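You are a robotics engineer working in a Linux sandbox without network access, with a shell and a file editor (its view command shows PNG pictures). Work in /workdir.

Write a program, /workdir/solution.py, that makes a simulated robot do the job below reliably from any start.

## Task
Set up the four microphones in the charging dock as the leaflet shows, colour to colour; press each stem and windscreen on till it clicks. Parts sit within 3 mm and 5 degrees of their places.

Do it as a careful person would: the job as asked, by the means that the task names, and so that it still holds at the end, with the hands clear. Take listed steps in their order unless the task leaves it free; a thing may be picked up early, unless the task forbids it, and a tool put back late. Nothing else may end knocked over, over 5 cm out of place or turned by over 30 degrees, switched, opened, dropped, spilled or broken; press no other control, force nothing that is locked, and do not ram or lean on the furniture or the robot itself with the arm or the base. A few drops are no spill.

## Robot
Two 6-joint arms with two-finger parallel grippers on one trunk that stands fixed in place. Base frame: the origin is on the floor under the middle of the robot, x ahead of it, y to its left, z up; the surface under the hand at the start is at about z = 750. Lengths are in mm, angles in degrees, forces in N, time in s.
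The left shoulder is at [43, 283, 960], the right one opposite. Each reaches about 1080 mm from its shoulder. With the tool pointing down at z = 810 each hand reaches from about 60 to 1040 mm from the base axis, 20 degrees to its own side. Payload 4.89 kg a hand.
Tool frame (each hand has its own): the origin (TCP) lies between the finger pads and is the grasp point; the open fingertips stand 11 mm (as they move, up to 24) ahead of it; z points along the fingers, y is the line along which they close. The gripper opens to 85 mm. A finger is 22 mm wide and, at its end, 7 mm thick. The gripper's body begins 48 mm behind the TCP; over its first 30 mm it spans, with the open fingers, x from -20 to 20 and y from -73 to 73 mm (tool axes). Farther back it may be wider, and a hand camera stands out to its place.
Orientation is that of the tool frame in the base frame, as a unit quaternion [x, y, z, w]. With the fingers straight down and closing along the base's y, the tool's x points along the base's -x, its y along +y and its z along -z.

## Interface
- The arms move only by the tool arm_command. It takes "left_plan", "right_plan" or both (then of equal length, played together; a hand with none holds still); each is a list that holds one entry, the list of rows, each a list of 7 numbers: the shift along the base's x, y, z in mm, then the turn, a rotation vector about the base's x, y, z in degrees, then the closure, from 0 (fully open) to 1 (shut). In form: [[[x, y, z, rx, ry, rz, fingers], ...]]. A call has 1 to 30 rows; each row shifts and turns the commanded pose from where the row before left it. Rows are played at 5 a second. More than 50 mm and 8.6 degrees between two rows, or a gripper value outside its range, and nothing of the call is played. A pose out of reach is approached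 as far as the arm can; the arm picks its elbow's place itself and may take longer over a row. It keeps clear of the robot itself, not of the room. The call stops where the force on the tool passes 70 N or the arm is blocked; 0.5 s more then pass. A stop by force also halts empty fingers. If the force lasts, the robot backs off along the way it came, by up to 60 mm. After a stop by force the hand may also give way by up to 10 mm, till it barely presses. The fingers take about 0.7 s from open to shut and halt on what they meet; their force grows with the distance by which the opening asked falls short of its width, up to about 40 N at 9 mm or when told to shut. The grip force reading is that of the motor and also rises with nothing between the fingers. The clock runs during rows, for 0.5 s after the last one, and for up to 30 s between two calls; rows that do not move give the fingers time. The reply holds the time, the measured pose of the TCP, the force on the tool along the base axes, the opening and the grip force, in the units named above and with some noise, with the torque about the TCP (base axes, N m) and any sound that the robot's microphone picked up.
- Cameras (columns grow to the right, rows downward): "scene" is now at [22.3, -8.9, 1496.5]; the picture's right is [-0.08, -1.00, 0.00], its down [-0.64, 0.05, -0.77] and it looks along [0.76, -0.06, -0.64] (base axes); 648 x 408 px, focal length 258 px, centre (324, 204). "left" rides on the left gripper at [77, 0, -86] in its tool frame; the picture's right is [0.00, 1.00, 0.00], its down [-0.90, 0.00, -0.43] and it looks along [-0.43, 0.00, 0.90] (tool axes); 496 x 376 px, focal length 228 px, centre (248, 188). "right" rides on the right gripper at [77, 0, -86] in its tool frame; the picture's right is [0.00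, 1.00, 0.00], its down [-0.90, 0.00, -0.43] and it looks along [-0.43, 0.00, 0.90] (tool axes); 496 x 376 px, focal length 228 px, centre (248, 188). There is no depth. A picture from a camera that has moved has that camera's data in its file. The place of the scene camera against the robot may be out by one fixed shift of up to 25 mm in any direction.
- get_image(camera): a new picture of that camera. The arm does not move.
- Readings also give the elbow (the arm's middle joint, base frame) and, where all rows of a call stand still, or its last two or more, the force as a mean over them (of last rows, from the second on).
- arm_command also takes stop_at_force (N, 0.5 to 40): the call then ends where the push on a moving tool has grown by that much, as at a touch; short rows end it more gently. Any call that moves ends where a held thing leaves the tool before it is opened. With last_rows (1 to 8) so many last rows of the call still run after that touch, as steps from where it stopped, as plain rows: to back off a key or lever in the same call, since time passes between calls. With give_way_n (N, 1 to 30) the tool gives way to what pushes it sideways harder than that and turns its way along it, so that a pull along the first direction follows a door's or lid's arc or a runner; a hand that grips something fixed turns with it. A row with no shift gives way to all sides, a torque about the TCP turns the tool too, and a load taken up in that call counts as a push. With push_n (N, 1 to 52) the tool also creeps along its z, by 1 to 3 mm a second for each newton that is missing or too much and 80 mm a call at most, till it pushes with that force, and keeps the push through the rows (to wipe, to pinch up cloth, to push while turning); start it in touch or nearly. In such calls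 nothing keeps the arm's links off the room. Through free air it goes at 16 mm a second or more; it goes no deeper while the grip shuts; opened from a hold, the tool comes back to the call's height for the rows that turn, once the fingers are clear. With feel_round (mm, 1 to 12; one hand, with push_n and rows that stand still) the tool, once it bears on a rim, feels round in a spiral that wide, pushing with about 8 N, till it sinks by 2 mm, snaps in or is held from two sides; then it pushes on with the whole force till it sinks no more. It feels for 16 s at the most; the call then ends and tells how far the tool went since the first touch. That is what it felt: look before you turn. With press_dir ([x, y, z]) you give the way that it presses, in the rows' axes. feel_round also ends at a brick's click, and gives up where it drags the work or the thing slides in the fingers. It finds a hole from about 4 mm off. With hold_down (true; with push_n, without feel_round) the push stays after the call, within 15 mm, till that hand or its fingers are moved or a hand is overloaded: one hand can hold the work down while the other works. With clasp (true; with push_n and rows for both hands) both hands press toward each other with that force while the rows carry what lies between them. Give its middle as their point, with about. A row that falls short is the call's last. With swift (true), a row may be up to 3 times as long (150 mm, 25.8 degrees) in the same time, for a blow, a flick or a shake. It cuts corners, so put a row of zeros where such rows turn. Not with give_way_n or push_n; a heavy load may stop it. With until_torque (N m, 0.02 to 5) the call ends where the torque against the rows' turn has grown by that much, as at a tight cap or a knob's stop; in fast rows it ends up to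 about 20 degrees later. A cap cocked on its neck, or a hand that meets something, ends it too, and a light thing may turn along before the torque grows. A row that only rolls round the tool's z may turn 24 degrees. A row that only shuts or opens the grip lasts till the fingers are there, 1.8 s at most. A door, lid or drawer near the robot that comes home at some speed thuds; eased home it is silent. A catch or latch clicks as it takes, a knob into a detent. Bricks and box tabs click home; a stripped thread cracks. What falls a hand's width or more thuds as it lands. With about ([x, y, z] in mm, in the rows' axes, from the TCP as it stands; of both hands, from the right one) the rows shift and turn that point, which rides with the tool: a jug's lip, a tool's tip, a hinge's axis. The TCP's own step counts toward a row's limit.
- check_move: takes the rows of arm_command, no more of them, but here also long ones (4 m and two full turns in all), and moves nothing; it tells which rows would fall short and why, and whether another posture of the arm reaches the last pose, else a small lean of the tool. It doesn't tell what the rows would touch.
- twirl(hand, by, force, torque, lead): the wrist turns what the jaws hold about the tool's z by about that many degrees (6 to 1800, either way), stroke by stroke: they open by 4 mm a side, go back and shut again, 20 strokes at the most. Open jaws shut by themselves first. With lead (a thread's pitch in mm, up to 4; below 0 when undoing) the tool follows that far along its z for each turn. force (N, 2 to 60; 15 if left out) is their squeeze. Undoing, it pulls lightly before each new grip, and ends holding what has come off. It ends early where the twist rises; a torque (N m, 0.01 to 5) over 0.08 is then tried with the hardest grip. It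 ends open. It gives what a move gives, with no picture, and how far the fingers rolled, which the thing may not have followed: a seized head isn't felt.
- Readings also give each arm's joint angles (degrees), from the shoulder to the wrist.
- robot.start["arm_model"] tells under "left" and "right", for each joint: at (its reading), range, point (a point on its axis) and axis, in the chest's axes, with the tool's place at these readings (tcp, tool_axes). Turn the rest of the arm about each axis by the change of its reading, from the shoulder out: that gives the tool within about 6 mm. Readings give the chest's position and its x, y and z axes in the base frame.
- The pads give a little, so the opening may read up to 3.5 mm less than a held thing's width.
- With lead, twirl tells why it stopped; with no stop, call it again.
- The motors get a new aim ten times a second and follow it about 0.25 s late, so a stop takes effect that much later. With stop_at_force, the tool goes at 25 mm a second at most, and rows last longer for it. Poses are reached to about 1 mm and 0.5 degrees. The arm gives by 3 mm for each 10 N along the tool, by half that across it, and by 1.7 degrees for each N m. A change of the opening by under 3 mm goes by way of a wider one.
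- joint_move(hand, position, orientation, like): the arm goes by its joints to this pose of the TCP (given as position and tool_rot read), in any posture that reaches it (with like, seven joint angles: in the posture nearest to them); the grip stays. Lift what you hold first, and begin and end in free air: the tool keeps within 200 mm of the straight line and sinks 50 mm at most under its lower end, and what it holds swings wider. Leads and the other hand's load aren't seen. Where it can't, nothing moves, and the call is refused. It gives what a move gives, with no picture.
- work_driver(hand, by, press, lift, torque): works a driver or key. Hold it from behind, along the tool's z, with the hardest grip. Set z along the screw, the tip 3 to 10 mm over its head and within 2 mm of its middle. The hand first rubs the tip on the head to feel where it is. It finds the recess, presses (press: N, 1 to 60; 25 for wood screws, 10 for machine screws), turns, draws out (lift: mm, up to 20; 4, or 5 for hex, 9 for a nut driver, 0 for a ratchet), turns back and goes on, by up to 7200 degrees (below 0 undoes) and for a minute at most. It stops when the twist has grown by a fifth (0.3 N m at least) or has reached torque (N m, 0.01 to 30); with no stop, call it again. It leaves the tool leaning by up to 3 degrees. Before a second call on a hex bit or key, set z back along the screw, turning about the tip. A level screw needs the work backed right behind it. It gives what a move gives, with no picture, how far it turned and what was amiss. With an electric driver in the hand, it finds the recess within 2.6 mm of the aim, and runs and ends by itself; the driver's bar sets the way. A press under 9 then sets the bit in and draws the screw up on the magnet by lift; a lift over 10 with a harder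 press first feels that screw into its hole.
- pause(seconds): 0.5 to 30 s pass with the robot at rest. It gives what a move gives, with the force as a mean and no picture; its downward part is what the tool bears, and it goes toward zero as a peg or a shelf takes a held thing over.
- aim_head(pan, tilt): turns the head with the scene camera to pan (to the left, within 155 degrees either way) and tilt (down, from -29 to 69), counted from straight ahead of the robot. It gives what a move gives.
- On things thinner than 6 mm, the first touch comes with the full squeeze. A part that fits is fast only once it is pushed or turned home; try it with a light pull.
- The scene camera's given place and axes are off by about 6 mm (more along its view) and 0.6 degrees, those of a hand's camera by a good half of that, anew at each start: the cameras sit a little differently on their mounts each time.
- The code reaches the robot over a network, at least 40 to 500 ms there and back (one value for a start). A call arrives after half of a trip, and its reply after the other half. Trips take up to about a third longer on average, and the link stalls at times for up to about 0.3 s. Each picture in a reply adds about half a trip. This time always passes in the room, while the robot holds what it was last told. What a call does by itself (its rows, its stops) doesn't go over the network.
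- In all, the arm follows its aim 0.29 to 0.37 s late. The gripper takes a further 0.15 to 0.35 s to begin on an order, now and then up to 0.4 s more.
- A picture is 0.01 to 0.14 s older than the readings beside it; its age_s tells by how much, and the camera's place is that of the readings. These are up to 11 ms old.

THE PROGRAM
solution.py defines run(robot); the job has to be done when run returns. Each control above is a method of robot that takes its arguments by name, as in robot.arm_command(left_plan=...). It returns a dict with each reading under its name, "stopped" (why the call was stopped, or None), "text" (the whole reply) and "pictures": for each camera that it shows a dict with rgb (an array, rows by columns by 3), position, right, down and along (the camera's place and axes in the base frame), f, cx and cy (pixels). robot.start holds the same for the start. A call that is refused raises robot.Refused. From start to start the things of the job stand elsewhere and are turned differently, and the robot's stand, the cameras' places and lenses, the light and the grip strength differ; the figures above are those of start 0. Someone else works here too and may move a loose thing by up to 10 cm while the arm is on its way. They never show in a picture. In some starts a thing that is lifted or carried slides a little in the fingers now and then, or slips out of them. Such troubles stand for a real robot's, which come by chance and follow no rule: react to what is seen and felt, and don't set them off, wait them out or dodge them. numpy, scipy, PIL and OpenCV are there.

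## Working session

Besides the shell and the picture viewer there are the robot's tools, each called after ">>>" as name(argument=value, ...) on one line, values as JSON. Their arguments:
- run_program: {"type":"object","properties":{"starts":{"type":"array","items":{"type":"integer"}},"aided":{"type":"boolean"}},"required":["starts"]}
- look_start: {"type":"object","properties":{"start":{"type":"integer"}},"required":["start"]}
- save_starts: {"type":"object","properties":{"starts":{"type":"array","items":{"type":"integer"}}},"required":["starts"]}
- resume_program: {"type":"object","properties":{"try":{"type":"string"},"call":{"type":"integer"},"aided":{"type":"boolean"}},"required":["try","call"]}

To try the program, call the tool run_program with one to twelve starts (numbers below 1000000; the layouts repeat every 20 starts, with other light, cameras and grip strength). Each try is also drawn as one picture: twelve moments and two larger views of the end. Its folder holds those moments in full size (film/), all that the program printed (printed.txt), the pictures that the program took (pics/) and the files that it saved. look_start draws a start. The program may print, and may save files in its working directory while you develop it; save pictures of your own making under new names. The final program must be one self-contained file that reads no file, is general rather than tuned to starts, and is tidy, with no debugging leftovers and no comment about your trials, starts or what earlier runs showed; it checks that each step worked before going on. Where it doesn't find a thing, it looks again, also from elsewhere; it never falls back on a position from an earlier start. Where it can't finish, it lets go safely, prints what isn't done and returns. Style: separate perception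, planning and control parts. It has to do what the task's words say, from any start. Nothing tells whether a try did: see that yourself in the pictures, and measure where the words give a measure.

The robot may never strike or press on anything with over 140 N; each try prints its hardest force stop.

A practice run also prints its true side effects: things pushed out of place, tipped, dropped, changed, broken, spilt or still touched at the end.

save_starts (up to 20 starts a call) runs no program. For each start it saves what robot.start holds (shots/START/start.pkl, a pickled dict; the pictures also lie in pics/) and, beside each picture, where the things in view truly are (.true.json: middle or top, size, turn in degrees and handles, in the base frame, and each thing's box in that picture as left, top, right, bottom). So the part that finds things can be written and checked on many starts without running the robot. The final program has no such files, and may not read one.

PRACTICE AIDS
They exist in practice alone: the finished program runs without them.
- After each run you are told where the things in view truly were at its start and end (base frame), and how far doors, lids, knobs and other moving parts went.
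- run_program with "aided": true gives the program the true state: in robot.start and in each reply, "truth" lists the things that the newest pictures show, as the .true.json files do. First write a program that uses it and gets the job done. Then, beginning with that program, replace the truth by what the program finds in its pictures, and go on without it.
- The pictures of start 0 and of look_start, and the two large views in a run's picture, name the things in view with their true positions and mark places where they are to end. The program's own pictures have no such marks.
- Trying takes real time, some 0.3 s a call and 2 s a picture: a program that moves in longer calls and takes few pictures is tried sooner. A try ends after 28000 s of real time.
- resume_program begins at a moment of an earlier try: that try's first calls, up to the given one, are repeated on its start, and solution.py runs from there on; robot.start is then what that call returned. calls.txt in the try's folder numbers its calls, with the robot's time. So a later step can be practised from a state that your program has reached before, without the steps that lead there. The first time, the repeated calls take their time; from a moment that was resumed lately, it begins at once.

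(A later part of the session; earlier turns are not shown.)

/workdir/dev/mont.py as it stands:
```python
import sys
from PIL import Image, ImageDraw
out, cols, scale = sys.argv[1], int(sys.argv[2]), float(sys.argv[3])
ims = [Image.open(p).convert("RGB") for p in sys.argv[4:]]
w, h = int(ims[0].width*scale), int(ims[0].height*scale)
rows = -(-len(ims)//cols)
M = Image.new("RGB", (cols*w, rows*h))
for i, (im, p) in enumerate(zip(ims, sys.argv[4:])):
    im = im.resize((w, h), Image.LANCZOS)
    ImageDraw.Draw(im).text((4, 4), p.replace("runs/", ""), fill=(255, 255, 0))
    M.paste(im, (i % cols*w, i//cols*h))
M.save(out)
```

View /tmp/z.png

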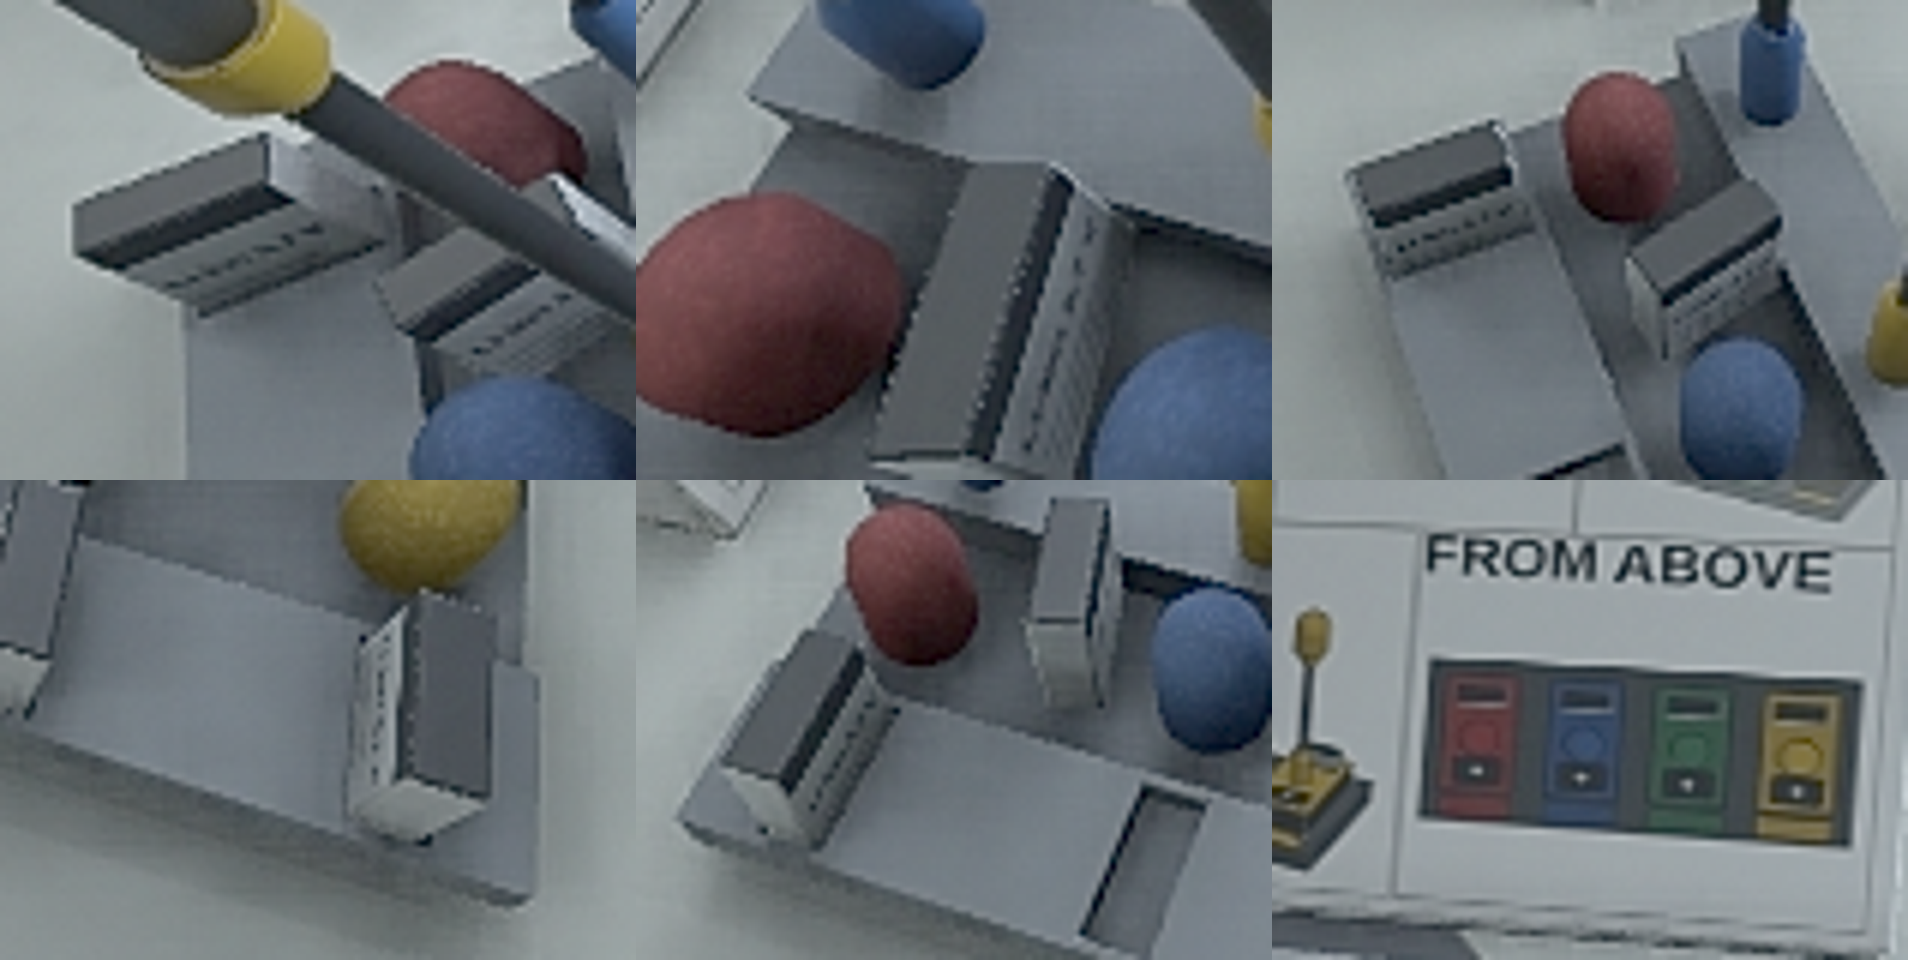

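View /workdir/runs/030_start2209/film.png

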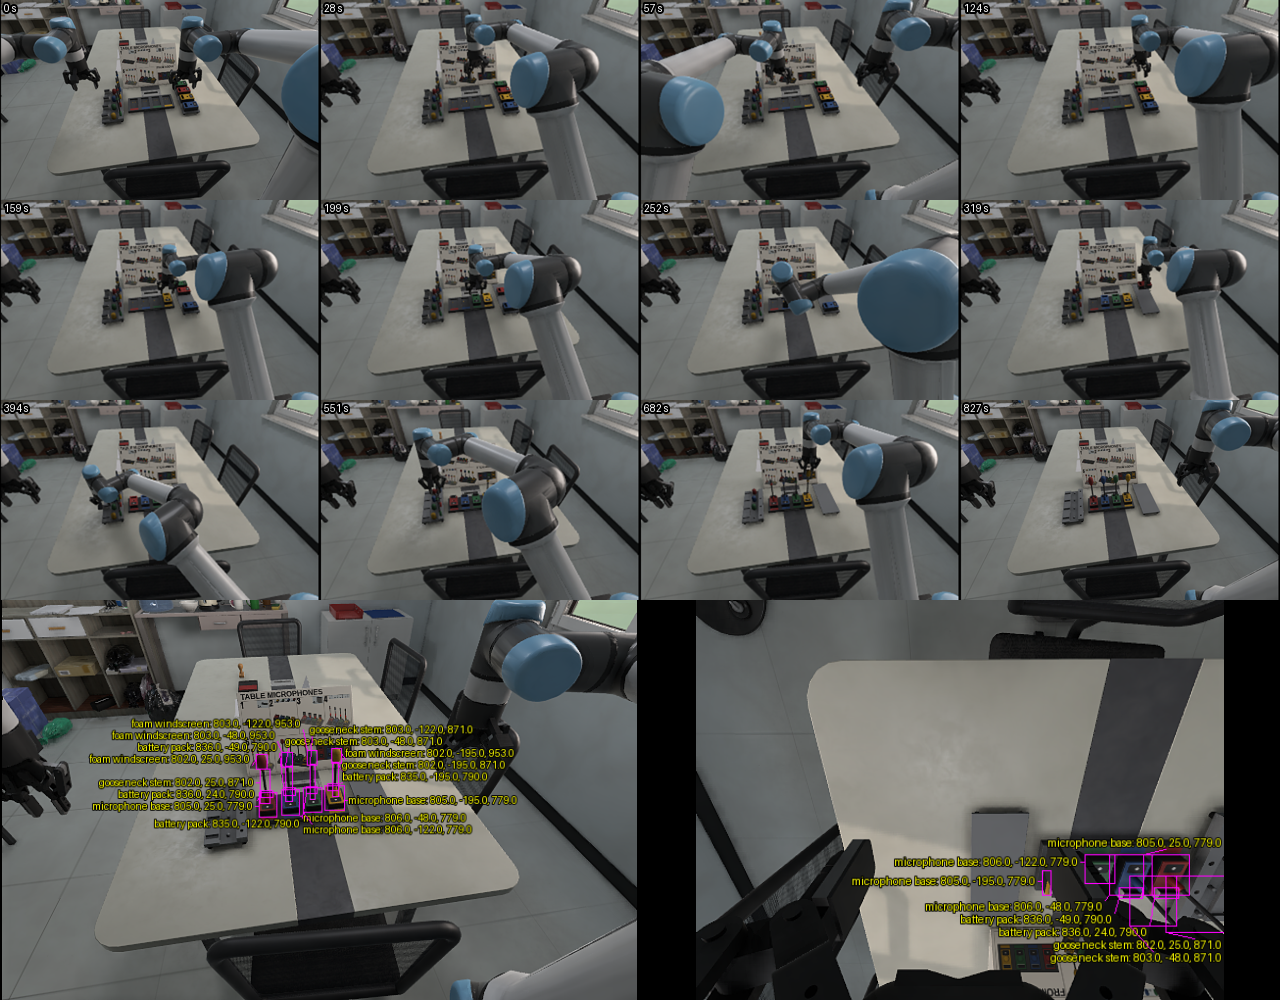

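>>> run_program(starts=[2231,2253,2275,2296])

```text
start 2231: the program ran to its end; ended at 840 s after 370 calls; force stops 0; side effects: none; picture: runs/031_start2231/film.png
truly, at the start (base frame, mm): microphone base middle [850.0, -322.0, 787.0], turned 3.0 degrees; battery pack middle [704.0, 203.0, 790.0], turned -94.0 degrees; microphone base middle [694.0, -330.0, 787.0], turned 3.0 degrees; battery pack middle [782.0, 197.0, 790.0], turned -94.0 degrees; microphone base middle [928.0, -318.0, 787.0], turned 3.0 degrees; battery pack middle [859.0, 191.0, 790.0], turned -94.0 degrees; microphone base middle [772.0, -326.0, 787.0], turned 3.0 degrees; battery pack middle [937.0, 184.0, 790.0], turned -94.0 degrees; gooseneck stem middle [775.0, 110.0, 860.0], turned -94.0 degrees; foam windscreen middle [934.0, 139.0, 790.0], turned -94.0 degrees; gooseneck stem middle [930.0, 98.0, 860.0], turned -94.0 degrees; foam windscreen middle [856.0, 145.0, 790.0], turned -94.0 degrees; gooseneck stem middle [697.0, 116.0, 860.0], turned -94.0 degrees; foam windscreen middle [778.0, 151.0, 790.0], turned -94.0 degrees; gooseneck stem middle [853.0, 104.0, 860.0], turned -94.0 degrees; foam windscreen middle [700.0, 157.0, 790.0], turned -94.0 degrees
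truly, at the end (base frame, mm): microphone base middle [805.0, 24.0, 779.0], turned -90.0 degrees; battery pack middle [835.0, -196.0, 790.0], turned -91.0 degrees; microphone base middle [805.0, -48.0, 779.0], turned -90.0 degrees; battery pack middle [837.0, -123.0, 790.0], turned -89.0 degrees; microphone base middle [807.0, -123.0, 779.0], turned -90.0 degrees; battery pack middle [835.0, -48.0, 790.0], turned -90.0 degrees; microphone base middle [805.0, -196.0, 779.0], turned -90.0 degrees; battery pack middle [836.0, 23.0, 790.0], turned -90.0 degrees; gooseneck stem middle [802.0, 24.0, 871.0], turned -100.0 degrees; foam windscreen middle [802.0, 24.0, 953.0], turned -15.0 degrees; gooseneck stem middle [802.0, -48.0, 871.0], turned -75.0 degrees; foam windscreen middle [802.0, -48.0, 953.0], turned -23.0 degrees; gooseneck stem middle [804.0, -123.0, 871.0], turned -101.0 degrees; foam windscreen middle [804.0, -123.0, 953.0], turned -165.0 degrees; gooseneck stem middle [802.0, -196.0, 871.0], turned -119.0 degrees; foam windscreen middle [802.0, -196.0, 953.0], turned -172.0 degrees
yellow base: it slipped out of the fingers
All four microphones are set up.

start 2253: the program ran to its end; ended at 812 s after 328 calls; force stops 0; side effects: none; picture: runs/031_start2253/film.png
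truly, at the start (base frame, mm): microphone base middle [829.0, -328.0, 787.0], turned 3.0 degrees; battery pack middle [671.0, 192.0, 790.0], turned -91.0 degrees; microphone base middle [673.0, -338.0, 787.0], turned 3.0 degrees; battery pack middle [749.0, 191.0, 790.0], turned -91.0 degrees; microphone base middle [907.0, -324.0, 787.0], turned 3.0 degrees; battery pack middle [827.0, 190.0, 790.0], turned -91.0 degrees; microphone base middle [751.0, -333.0, 787.0], turned 3.0 degrees; battery pack middle [905.0, 189.0, 790.0], turned -91.0 degrees; gooseneck stem middle [748.0, 104.0, 860.0], turned -91.0 degrees; foam windscreen middle [905.0, 143.0, 790.0], turned -91.0 degrees; gooseneck stem middle [904.0, 102.0, 860.0], turned -91.0 degrees; foam windscreen middle [827.0, 144.0, 790.0], turned -91.0 degrees; gooseneck stem middle [670.0, 105.0, 860.0], turned -91.0 degrees; foam windscreen middle [749.0, 145.0, 790.0], turned -91.0 degrees; gooseneck stem middle [826.0, 103.0, 860.0], turned -91.0 degrees; foam windscreen middle [671.0, 146.0, 790.0], turned -91.0 degrees
truly, at the end (base frame, mm): microphone base middle [806.0, 25.0, 779.0], turned -90.0 degrees; battery pack middle [835.0, -195.0, 790.0], turned -90.0 degrees; microphone base middle [806.0, -48.0, 779.0], turned -91.0 degrees; battery pack middle [836.0, -123.0, 790.0], turned -90.0 degrees; microphone base middle [806.0, -122.0, 779.0], turned -91.0 degrees; battery pack middle [836.0, -49.0, 790.0], turned -90.0 degrees; microphone base middle [805.0, -196.0, 779.0], turned -90.0 degrees; battery pack middle [836.0, 24.0, 790.0], turned 90.0 degrees; gooseneck stem middle [803.0, 25.0, 871.0], turned -91.0 degrees; foam windscreen middle [803.0, 25.0, 953.0], turned -165.0 degrees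; gooseneck stem middle [803.0, -48.0, 871.0], turned -80.0 degrees; foam windscreen middle [803.0, -48.0, 953.0], turned -35.0 degrees; gooseneck stem middle [803.0, -122.0, 871.0], turned -96.0 degrees; foam windscreen middle [803.0, -122.0, 953.0], turned -164.0 degrees; gooseneck stem middle [802.0, -196.0, 871.0], turned -123.0 degrees; foam windscreen middle [802.0, -196.0, 953.0], turned -173.0 degrees
All four microphones are set up.

start 2275: the program ran to its end; ended at 762 s after 345 calls; force stops 0; side effects: none; picture: runs/031_start2275/film.png
truly, at the start (base frame, mm): microphone base middle [841.0, -325.0, 787.0], turned -2.0 degrees; battery pack middle [695.0, 195.0, 790.0], turned -92.0 degrees; microphone base middle [685.0, -319.0, 787.0], turned -2.0 degrees; battery pack middle [773.0, 193.0, 790.0], turned -92.0 degrees; microphone base middle [919.0, -328.0, 787.0], turned -2.0 degrees; battery pack middle [851.0, 190.0, 790.0], turned -92.0 degrees; microphone base middle [763.0, -322.0, 787.0], turned -2.0 degrees; battery pack middle [929.0, 187.0, 790.0], turned -92.0 degrees; gooseneck stem middle [770.0, 106.0, 860.0], turned -92.0 degrees; foam windscreen middle [927.0, 142.0, 790.0], turned -92.0 degrees; gooseneck stem middle [926.0, 101.0, 860.0], turned -92.0 degrees; foam windscreen middle [849.0, 144.0, 790.0], turned -92.0 degrees; gooseneck stem middle [692.0, 108.0, 860.0], turned -92.0 degrees; foam windscreen middle [771.0, 147.0, 790.0], turned -92.0 degrees; gooseneck stem middle [848.0, 103.0, 860.0], turned -92.0 degrees; foam windscreen middle [693.0, 149.0, 790.0], turned -92.0 degrees
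truly, at the end (base frame, mm): microphone base middle [806.0, 24.0, 779.0], turned -90.0 degrees; battery pack middle [835.0, -194.0, 790.0], turned -90.0 degrees; microphone base middle [806.0, -48.0, 779.0], turned -90.0 degrees; battery pack middle [835.0, -122.0, 790.0], turned -90.0 degrees; microphone base middle [805.0, -123.0, 779.0], turned -90.0 degrees; battery pack middle [836.0, -48.0, 790.0], turned -90.0 degrees; microphone base middle [805.0, -195.0, 779.0], turned -90.0 degrees; battery pack middle [836.0, 23.0, 790.0], turned -90.0 degrees; gooseneck stem middle [803.0, 24.0, 871.0], turned -91.0 degrees; foam windscreen middle [803.0, 24.0, 953.0], turned -14.0 degrees; gooseneck stem middle [803.0, -48.0, 871.0], turned -80.0 degrees; foam windscreen middle [803.0, -48.0, 953.0], turned -26.0 degrees; gooseneck stem middle [802.0, -123.0, 871.0], turned -85.0 degrees; foam windscreen middle [802.0, -123.0, 953.0], turned -167.0 degrees; gooseneck stem middle [802.0, -195.0, 871.0], turned -122.0 degrees; foam windscreen middle [802.0, -195.0, 953.0], turned -161.0 degrees
All four microphones are set up.

start 2296: the program ran to its end; ended at 703 s after 352 calls; force stops 0; side effects: none; picture: runs/031_start2296/film.png
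truly, at the start (base frame, mm): microphone base middle [842.0, -323.0, 787.0], turned 2.0 degrees; battery pack middle [707.0, 185.0, 790.0], turned -88.0 degrees; microphone base middle [686.0, -329.0, 787.0], turned 2.0 degrees; battery pack middle [785.0, 188.0, 790.0], turned -88.0 degrees; microphone base middle [920.0, -321.0, 787.0], turned 2.0 degrees; battery pack middle [863.0, 190.0, 790.0], turned -88.0 degrees; microphone base middle [764.0, -326.0, 787.0], turned 2.0 degrees; battery pack middle [941.0, 193.0, 790.0], turned -88.0 degrees; gooseneck stem middle [788.0, 101.0, 860.0], turned -88.0 degrees; foam windscreen middle [943.0, 147.0, 790.0], turned -88.0 degrees; gooseneck stem middle [944.0, 106.0, 860.0], turned -88.0 degrees; foam windscreen middle [865.0, 144.0, 790.0], turned -88.0 degrees; gooseneck stem middle [710.0, 98.0, 860.0], turned -88.0 degrees; foam windscreen middle [787.0, 142.0, 790.0], turned -88.0 degrees; gooseneck stem middle [866.0, 103.0, 860.0], turned -88.0 degrees; foam windscreen middle [709.0, 139.0, 790.0], turned -88.0 degrees
truly, at the end (base frame, mm): microphone base middle [805.0, 24.0, 779.0], turned -90.0 degrees; battery pack middle [835.0, -195.0, 790.0], turned -90.0 degrees; microphone base middle [805.0, -50.0, 779.0], turned -90.0 degrees; battery pack middle [835.0, -122.0, 790.0], turned -90.0 degrees; microphone base middle [805.0, -121.0, 779.0], turned -90.0 degrees; battery pack middle [835.0, -50.0, 790.0], turned -90.0 degrees; microphone base middle [805.0, -195.0, 779.0], turned -90.0 degrees; battery pack middle [835.0, 24.0, 790.0], turned -90.0 degrees; gooseneck stem middle [802.0, 24.0, 871.0], turned -84.0 degrees; foam windscreen middle [802.0, 24.0, 953.0], turned -9.0 degrees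; gooseneck stem middle [802.0, -50.0, 871.0], turned -89.0 degrees; foam windscreen middle [802.0, -50.0, 953.0], turned -28.0 degrees; gooseneck stem middle [802.0, -121.0, 871.0], turned -88.0 degrees; foam windscreen middle [802.0, -121.0, 953.0], turned -162.0 degrees; gooseneck stem middle [802.0, -195.0, 871.0], turned -106.0 degrees; foam windscreen middle [802.0, -195.0, 953.0], turned -7.0 degrees
truly, parts that move: right cable flap turns from 0 (shut) to 105 (open) degrees: -0 at the start, -0 to -0 on the way, -0 at the end
All four microphones are set up.
```

>>> run_program(starts=[2318,2339,2340,2364])

```text
start 2318: the program ran to its end; ended at 737 s after 339 calls; force stops 0; side effects: none; picture: runs/032_start2318/film.png
truly, at the start (base frame, mm): microphone base middle [828.0, -327.0, 787.0], turned -5.0 degrees; battery pack middle [696.0, 201.0, 790.0], turned -94.0 degrees; microphone base middle [672.0, -314.0, 787.0], turned -5.0 degrees; battery pack middle [774.0, 196.0, 790.0], turned -94.0 degrees; microphone base middle [906.0, -334.0, 787.0], turned -5.0 degrees; battery pack middle [851.0, 190.0, 790.0], turned -94.0 degrees; microphone base middle [750.0, -321.0, 787.0], turned -5.0 degrees; battery pack middle [929.0, 185.0, 790.0], turned -94.0 degrees; gooseneck stem middle [767.0, 109.0, 860.0], turned -94.0 degrees; foam windscreen middle [926.0, 139.0, 790.0], turned -94.0 degrees; gooseneck stem middle [923.0, 98.0, 860.0], turned -94.0 degrees; foam windscreen middle [848.0, 144.0, 790.0], turned -94.0 degrees; gooseneck stem middle [690.0, 114.0, 860.0], turned -94.0 degrees; foam windscreen middle [770.0, 150.0, 790.0], turned -94.0 degrees; gooseneck stem middle [845.0, 103.0, 860.0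], turned -94.0 degrees; foam windscreen middle [693.0, 155.0, 790.0], turned -94.0 degrees
truly, at the end (base frame, mm): microphone base middle [805.0, 25.0, 779.0], turned -90.0 degrees; battery pack middle [835.0, -195.0, 790.0], turned -90.0 degrees; microphone base middle [806.0, -49.0, 779.0], turned -90.0 degrees; battery pack middle [835.0, -122.0, 790.0], turned -91.0 degrees; microphone base middle [805.0, -121.0, 779.0], turned -90.0 degrees; battery pack middle [836.0, -48.0, 790.0], turned -90.0 degrees; microphone base middle [805.0, -196.0, 779.0], turned -90.0 degrees; battery pack middle [835.0, 24.0, 790.0], turned -90.0 degrees; gooseneck stem middle [802.0, 25.0, 871.0], turned -97.0 degrees; foam windscreen middle [802.0, 25.0, 953.0], turned -25.0 degrees; gooseneck stem middle [803.0, -49.0, 871.0], turned -89.0 degrees; foam windscreen middle [803.0, -49.0, 953.0], turned -29.0 degrees; gooseneck stem middle [802.0, -121.0, 871.0], turned -99.0 degrees; foam windscreen middle [802.0, -121.0, 953.0], turned -168.0 degrees; gooseneck stem middle [802.0, -196.0, 871.0], turned -117.0 degrees; foam windscreen middle [802.0, -196.0, 953.0], turned -166.0 degrees
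All four microphones are set up.

start 2339: the program ran to its end; ended at 752 s after 358 calls; force stops 0; side effects: none; picture: runs/032_start2339/film.png
truly, at the start (base frame, mm): microphone base middle [850.0, -318.0, 787.0], turned -1.0 degrees; battery pack middle [700.0, 197.0, 790.0], turned -90.0 degrees; microphone base middle [694.0, -314.0, 787.0], turned -1.0 degrees; battery pack middle [778.0, 197.0, 790.0], turned -90.0 degrees; microphone base middle [928.0, -320.0, 787.0], turned -1.0 degrees; battery pack middle [856.0, 196.0, 790.0], turned -90.0 degrees; microphone base middle [772.0, -316.0, 787.0], turned -1.0 degrees; battery pack middle [934.0, 196.0, 790.0], turned -90.0 degrees; gooseneck stem middle [778.0, 110.0, 860.0], turned -90.0 degrees; foam windscreen middle [934.0, 150.0, 790.0], turned -90.0 degrees; gooseneck stem middle [934.0, 109.0, 860.0], turned -90.0 degrees; foam windscreen middle [856.0, 150.0, 790.0], turned -90.0 degrees; gooseneck stem middle [700.0, 110.0, 860.0], turned -90.0 degrees; foam windscreen middle [778.0, 151.0, 790.0], turned -90.0 degrees; gooseneck stem middle [856.0, 109.0, 860.0], turned -90.0 degrees; foam windscreen middle [700.0, 151.0, 790.0], turned -90.0 degrees
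truly, at the end (base frame, mm): microphone base middle [805.0, 24.0, 779.0], turned -90.0 degrees; battery pack middle [835.0, -196.0, 790.0], turned -90.0 degrees; microphone base middle [805.0, -49.0, 779.0], turned -90.0 degrees; battery pack middle [835.0, -123.0, 790.0], turned -90.0 degrees; microphone base middle [805.0, -123.0, 779.0], turned -90.0 degrees; battery pack middle [835.0, -49.0, 790.0], turned -90.0 degrees; microphone base middle [805.0, -195.0, 779.0], turned -90.0 degrees; battery pack middle [835.0, 24.0, 790.0], turned -90.0 degrees; gooseneck stem middle [802.0, 24.0, 871.0], turned -86.0 degrees; foam windscreen middle [802.0, 24.0, 953.0], turned -18.0 degrees; gooseneck stem middle [802.0, -49.0, 871.0], turned -73.0 degrees; foam windscreen middle [802.0, -49.0, 953.0], turned -27.0 degrees; gooseneck stem middle [802.0, -123.0, 871.0], turned -98.0 degrees; foam windscreen middle [802.0, -123.0, 953.0], turned -164.0 degrees; gooseneck stem middle [802.0, -195.0, 871.0], turned -119.0 degrees; foam windscreen middle [802.0, -195.0, 953.0], turned -162.0 degrees
All four microphones are set up.

start 2340: the program ran to its end; ended at 756 s after 338 calls; force stops 0; side effects: none; picture: runs/032_start2340/film.png
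truly, at the start (base frame, mm): microphone base middle [824.0, -329.0, 787.0], turned 3.0 degrees; battery pack middle [675.0, 188.0, 790.0], turned -84.0 degrees; microphone base middle [668.0, -337.0, 787.0], turned 3.0 degrees; battery pack middle [753.0, 196.0, 790.0], turned -84.0 degrees; microphone base middle [902.0, -324.0, 787.0], turned 3.0 degrees; battery pack middle [830.0, 203.0, 790.0], turned -84.0 degrees; microphone base middle [746.0, -333.0, 787.0], turned 3.0 degrees; battery pack middle [908.0, 211.0, 790.0], turned -84.0 degrees; gooseneck stem middle [761.0, 109.0, 860.0], turned -84.0 degrees; foam windscreen middle [912.0, 165.0, 790.0], turned -84.0 degrees; gooseneck stem middle [916.0, 124.0, 860.0], turned -84.0 degrees; foam windscreen middle [835.0, 158.0, 790.0], turned -84.0 degrees; gooseneck stem middle [684.0, 102.0, 860.0], turned -84.0 degrees; foam windscreen middle [757.0, 150.0, 790.0], turned -84.0 degrees; gooseneck stem middle [839.0, 117.0, 860.0], turned -84.0 degrees; foam windscreen middle [680.0, 142.0, 790.0], turned -84.0 degrees
truly, at the end (base frame, mm): microphone base middle [805.0, 25.0, 779.0], turned -90.0 degrees; battery pack middle [835.0, -194.0, 790.0], turned -90.0 degrees; microphone base middle [806.0, -48.0, 779.0], turned -90.0 degrees; battery pack middle [836.0, -123.0, 790.0], turned -90.0 degrees; microphone base middle [806.0, -122.0, 779.0], turned -90.0 degrees; battery pack middle [836.0, -48.0, 790.0], turned -90.0 degrees; microphone base middle [805.0, -194.0, 779.0], turned -90.0 degrees; battery pack middle [835.0, 25.0, 790.0], turned -91.0 degrees; gooseneck stem middle [802.0, 25.0, 871.0], turned -79.0 degrees; foam windscreen middle [802.0, 25.0, 953.0], turned -16.0 degrees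; gooseneck stem middle [803.0, -48.0, 871.0], turned -79.0 degrees; foam windscreen middle [803.0, -48.0, 953.0], turned -13.0 degrees; gooseneck stem middle [803.0, -122.0, 871.0], turned -80.0 degrees; foam windscreen middle [803.0, -122.0, 953.0], turned -5.0 degrees; gooseneck stem middle [802.0, -194.0, 871.0], turned -116.0 degrees; foam windscreen middle [802.0, -194.0, 953.0], turned -12.0 degrees
All four microphones are set up.

start 2364: the program ran to its end; ended at 838 s after 373 calls; force stops 0; side effects: none; picture: runs/032_start2364/film.png
truly, at the start (base frame, mm): microphone base middle [843.0, -321.0, 787.0], turned 6.0 degrees; battery pack middle [682.0, 207.0, 790.0], turned -94.0 degrees; microphone base middle [688.0, -339.0, 787.0], turned 6.0 degrees; battery pack middle [759.0, 202.0, 790.0], turned -94.0 degrees; microphone base middle [920.0, -312.0, 787.0], turned 6.0 degrees; battery pack middle [837.0, 197.0, 790.0], turned -94.0 degrees; microphone base middle [765.0, -330.0, 787.0], turned 6.0 degrees; battery pack middle [915.0, 192.0, 790.0], turned -94.0 degrees; gooseneck stem middle [754.0, 115.0, 860.0], turned -94.0 degrees; foam windscreen middle [912.0, 146.0, 790.0], turned -94.0 degrees; gooseneck stem middle [910.0, 105.0, 860.0], turned -94.0 degrees; foam windscreen middle [834.0, 151.0, 790.0], turned -94.0 degrees; gooseneck stem middle [676.0, 120.0, 860.0], turned -94.0 degrees; foam windscreen middle [757.0, 156.0, 790.0], turned -94.0 degrees; gooseneck stem middle [832.0, 110.0, 860.0], turned -94.0 degrees; foam windscreen middle [679.0, 161.0, 790.0], turned -94.0 degrees
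truly, at the end (base frame, mm): microphone base middle [805.0, 24.0, 779.0], turned -90.0 degrees; battery pack middle [836.0, -195.0, 790.0], turned -90.0 degrees; microphone base middle [806.0, -49.0, 779.0], turned -90.0 degrees; battery pack middle [835.0, -122.0, 790.0], turned -90.0 degrees; microphone base middle [805.0, -122.0, 779.0], turned -90.0 degrees; battery pack middle [836.0, -48.0, 790.0], turned -90.0 degrees; microphone base middle [805.0, -196.0, 779.0], turned -90.0 degrees; battery pack middle [835.0, 24.0, 790.0], turned -90.0 degrees; gooseneck stem middle [802.0, 24.0, 871.0], turned -84.0 degrees; foam windscreen middle [802.0, 24.0, 953.0], turned -166.0 degrees; gooseneck stem middle [803.0, -49.0, 871.0], turned -83.0 degrees; foam windscreen middle [803.0, -49.0, 953.0], turned -32.0 degrees; gooseneck stem middle [802.0, -122.0, 871.0], turned -87.0 degrees; foam windscreen middle [802.0, -122.0, 953.0], turned -166.0 degrees; gooseneck stem middle [802.0, -196.0, 871.0], turned -101.0 degrees; foam windscreen middle [802.0, -196.0, 953.0], turned -179.0 degrees
blue base: it slipped out of the fingers
All four microphones are set up.
```

```bash
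cd /workdir && md5sum solution.py runs/0{28,29,30,31,32}_*/solution.py | awk '{print $1}' | sort | uniq -c; for d in runs/0{28,29,30,31,32}_*; do echo "$d: $(tr '\n' '|' < $d/printed.txt)"; done; grep -nE "^(import|from) |open\(|pickle|truth|imwrite|np\.(load|save)" solution.py; L=""; for d in runs/0{28,29,30,31,32}_*; do L="$L $(ls $d/pics/*.png | tail -2 | head -1)"; done; python3 dev/mont.py /tmp/ends.png 5 0.8 $L
```

```text
     21 d294fdcdbc601238ca4cfceba12dcbd0
runs/028_start2010: All four microphones are set up.|
runs/028_start2021: All four microphones are set up.|
runs/028_start2037: All four microphones are set up.|
runs/028_start2052: All four microphones are set up.|
runs/029_start2074: All four microphones are set up.|
runs/029_start2082: battery: it does not seem to sit right|All four microphones are set up.|
runs/029_start2107: All four microphones are set up.|
runs/029_start2125: All four microphones are set up.|
runs/030_start2143: All four microphones are set up.|
runs/030_start2166: All four microphones are set up.|
runs/030_start2188: All four microphones are set up.|
runs/030_start2209: blue base: it slipped out of the fingers|All four microphones are set up.|
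runs/031_start2231: yellow base: it slipped out of the fingers|All four microphones are set up.|
runs/031_start2253: All four microphones are set up.|
runs/031_start2275: All four microphones are set up.|
runs/031_start2296: All four microphones are set up.|
runs/032_start2318: All four microphones are set up.|
runs/032_start2339: All four microphones are set up.|
runs/032_start2340: All four microphones are set up.|
runs/032_start2364: blue base: it slipped out of the fingers|All four microphones are set up.|
7:import itertools
8:from contextlib import suppress
9:from copy import copy
10:from dataclasses import dataclass, replace
11:from functools import cached_property
13:import cv2
14:import numpy as np
15:from scipy.ndimage import distance_transform_edt, gaussian_filter, gaussian_filter1d, map_coordinates
16:from scipy.spatial import ConvexHull
17:from scipy.spatial.transform import Rotation
```

View /tmp/ends.png

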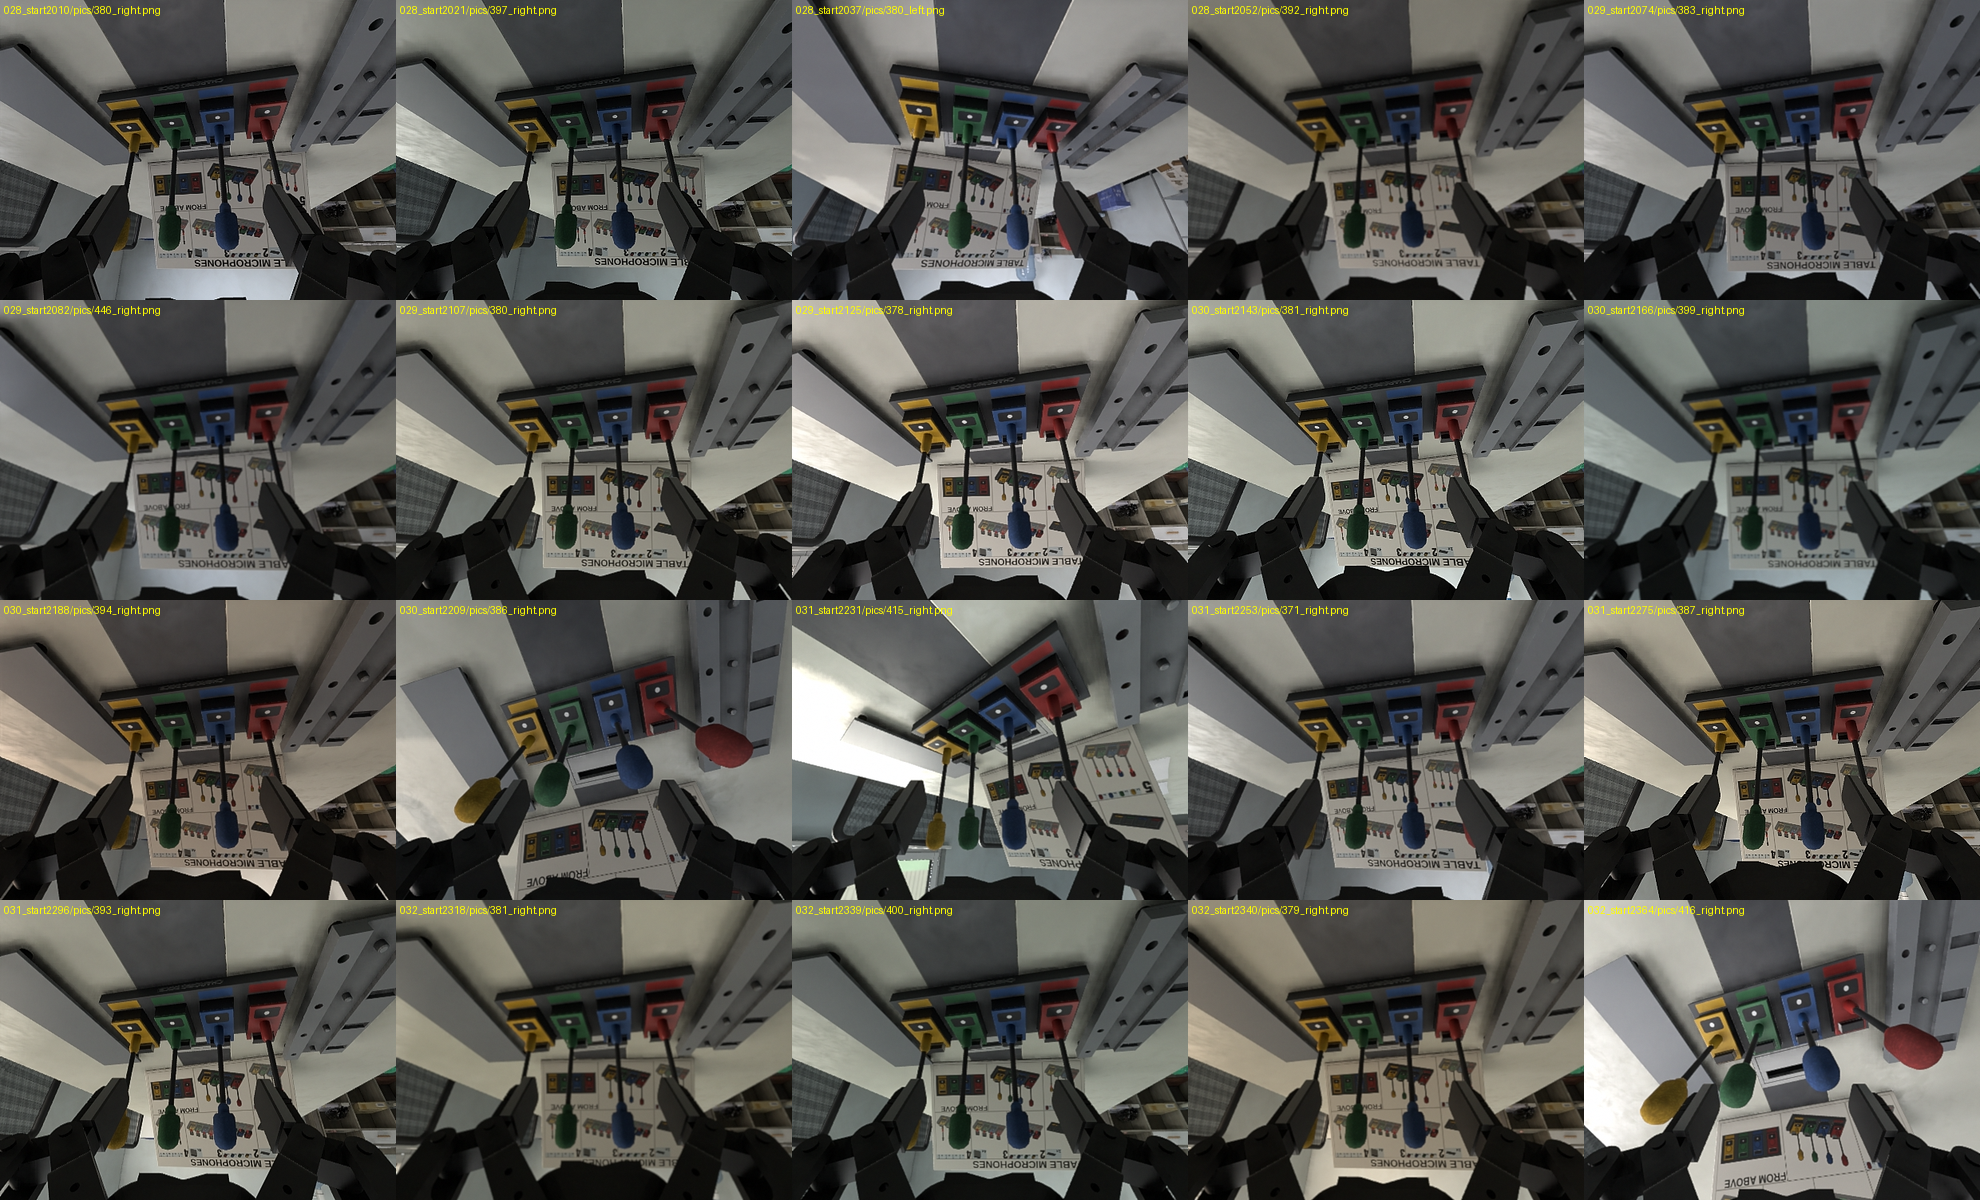

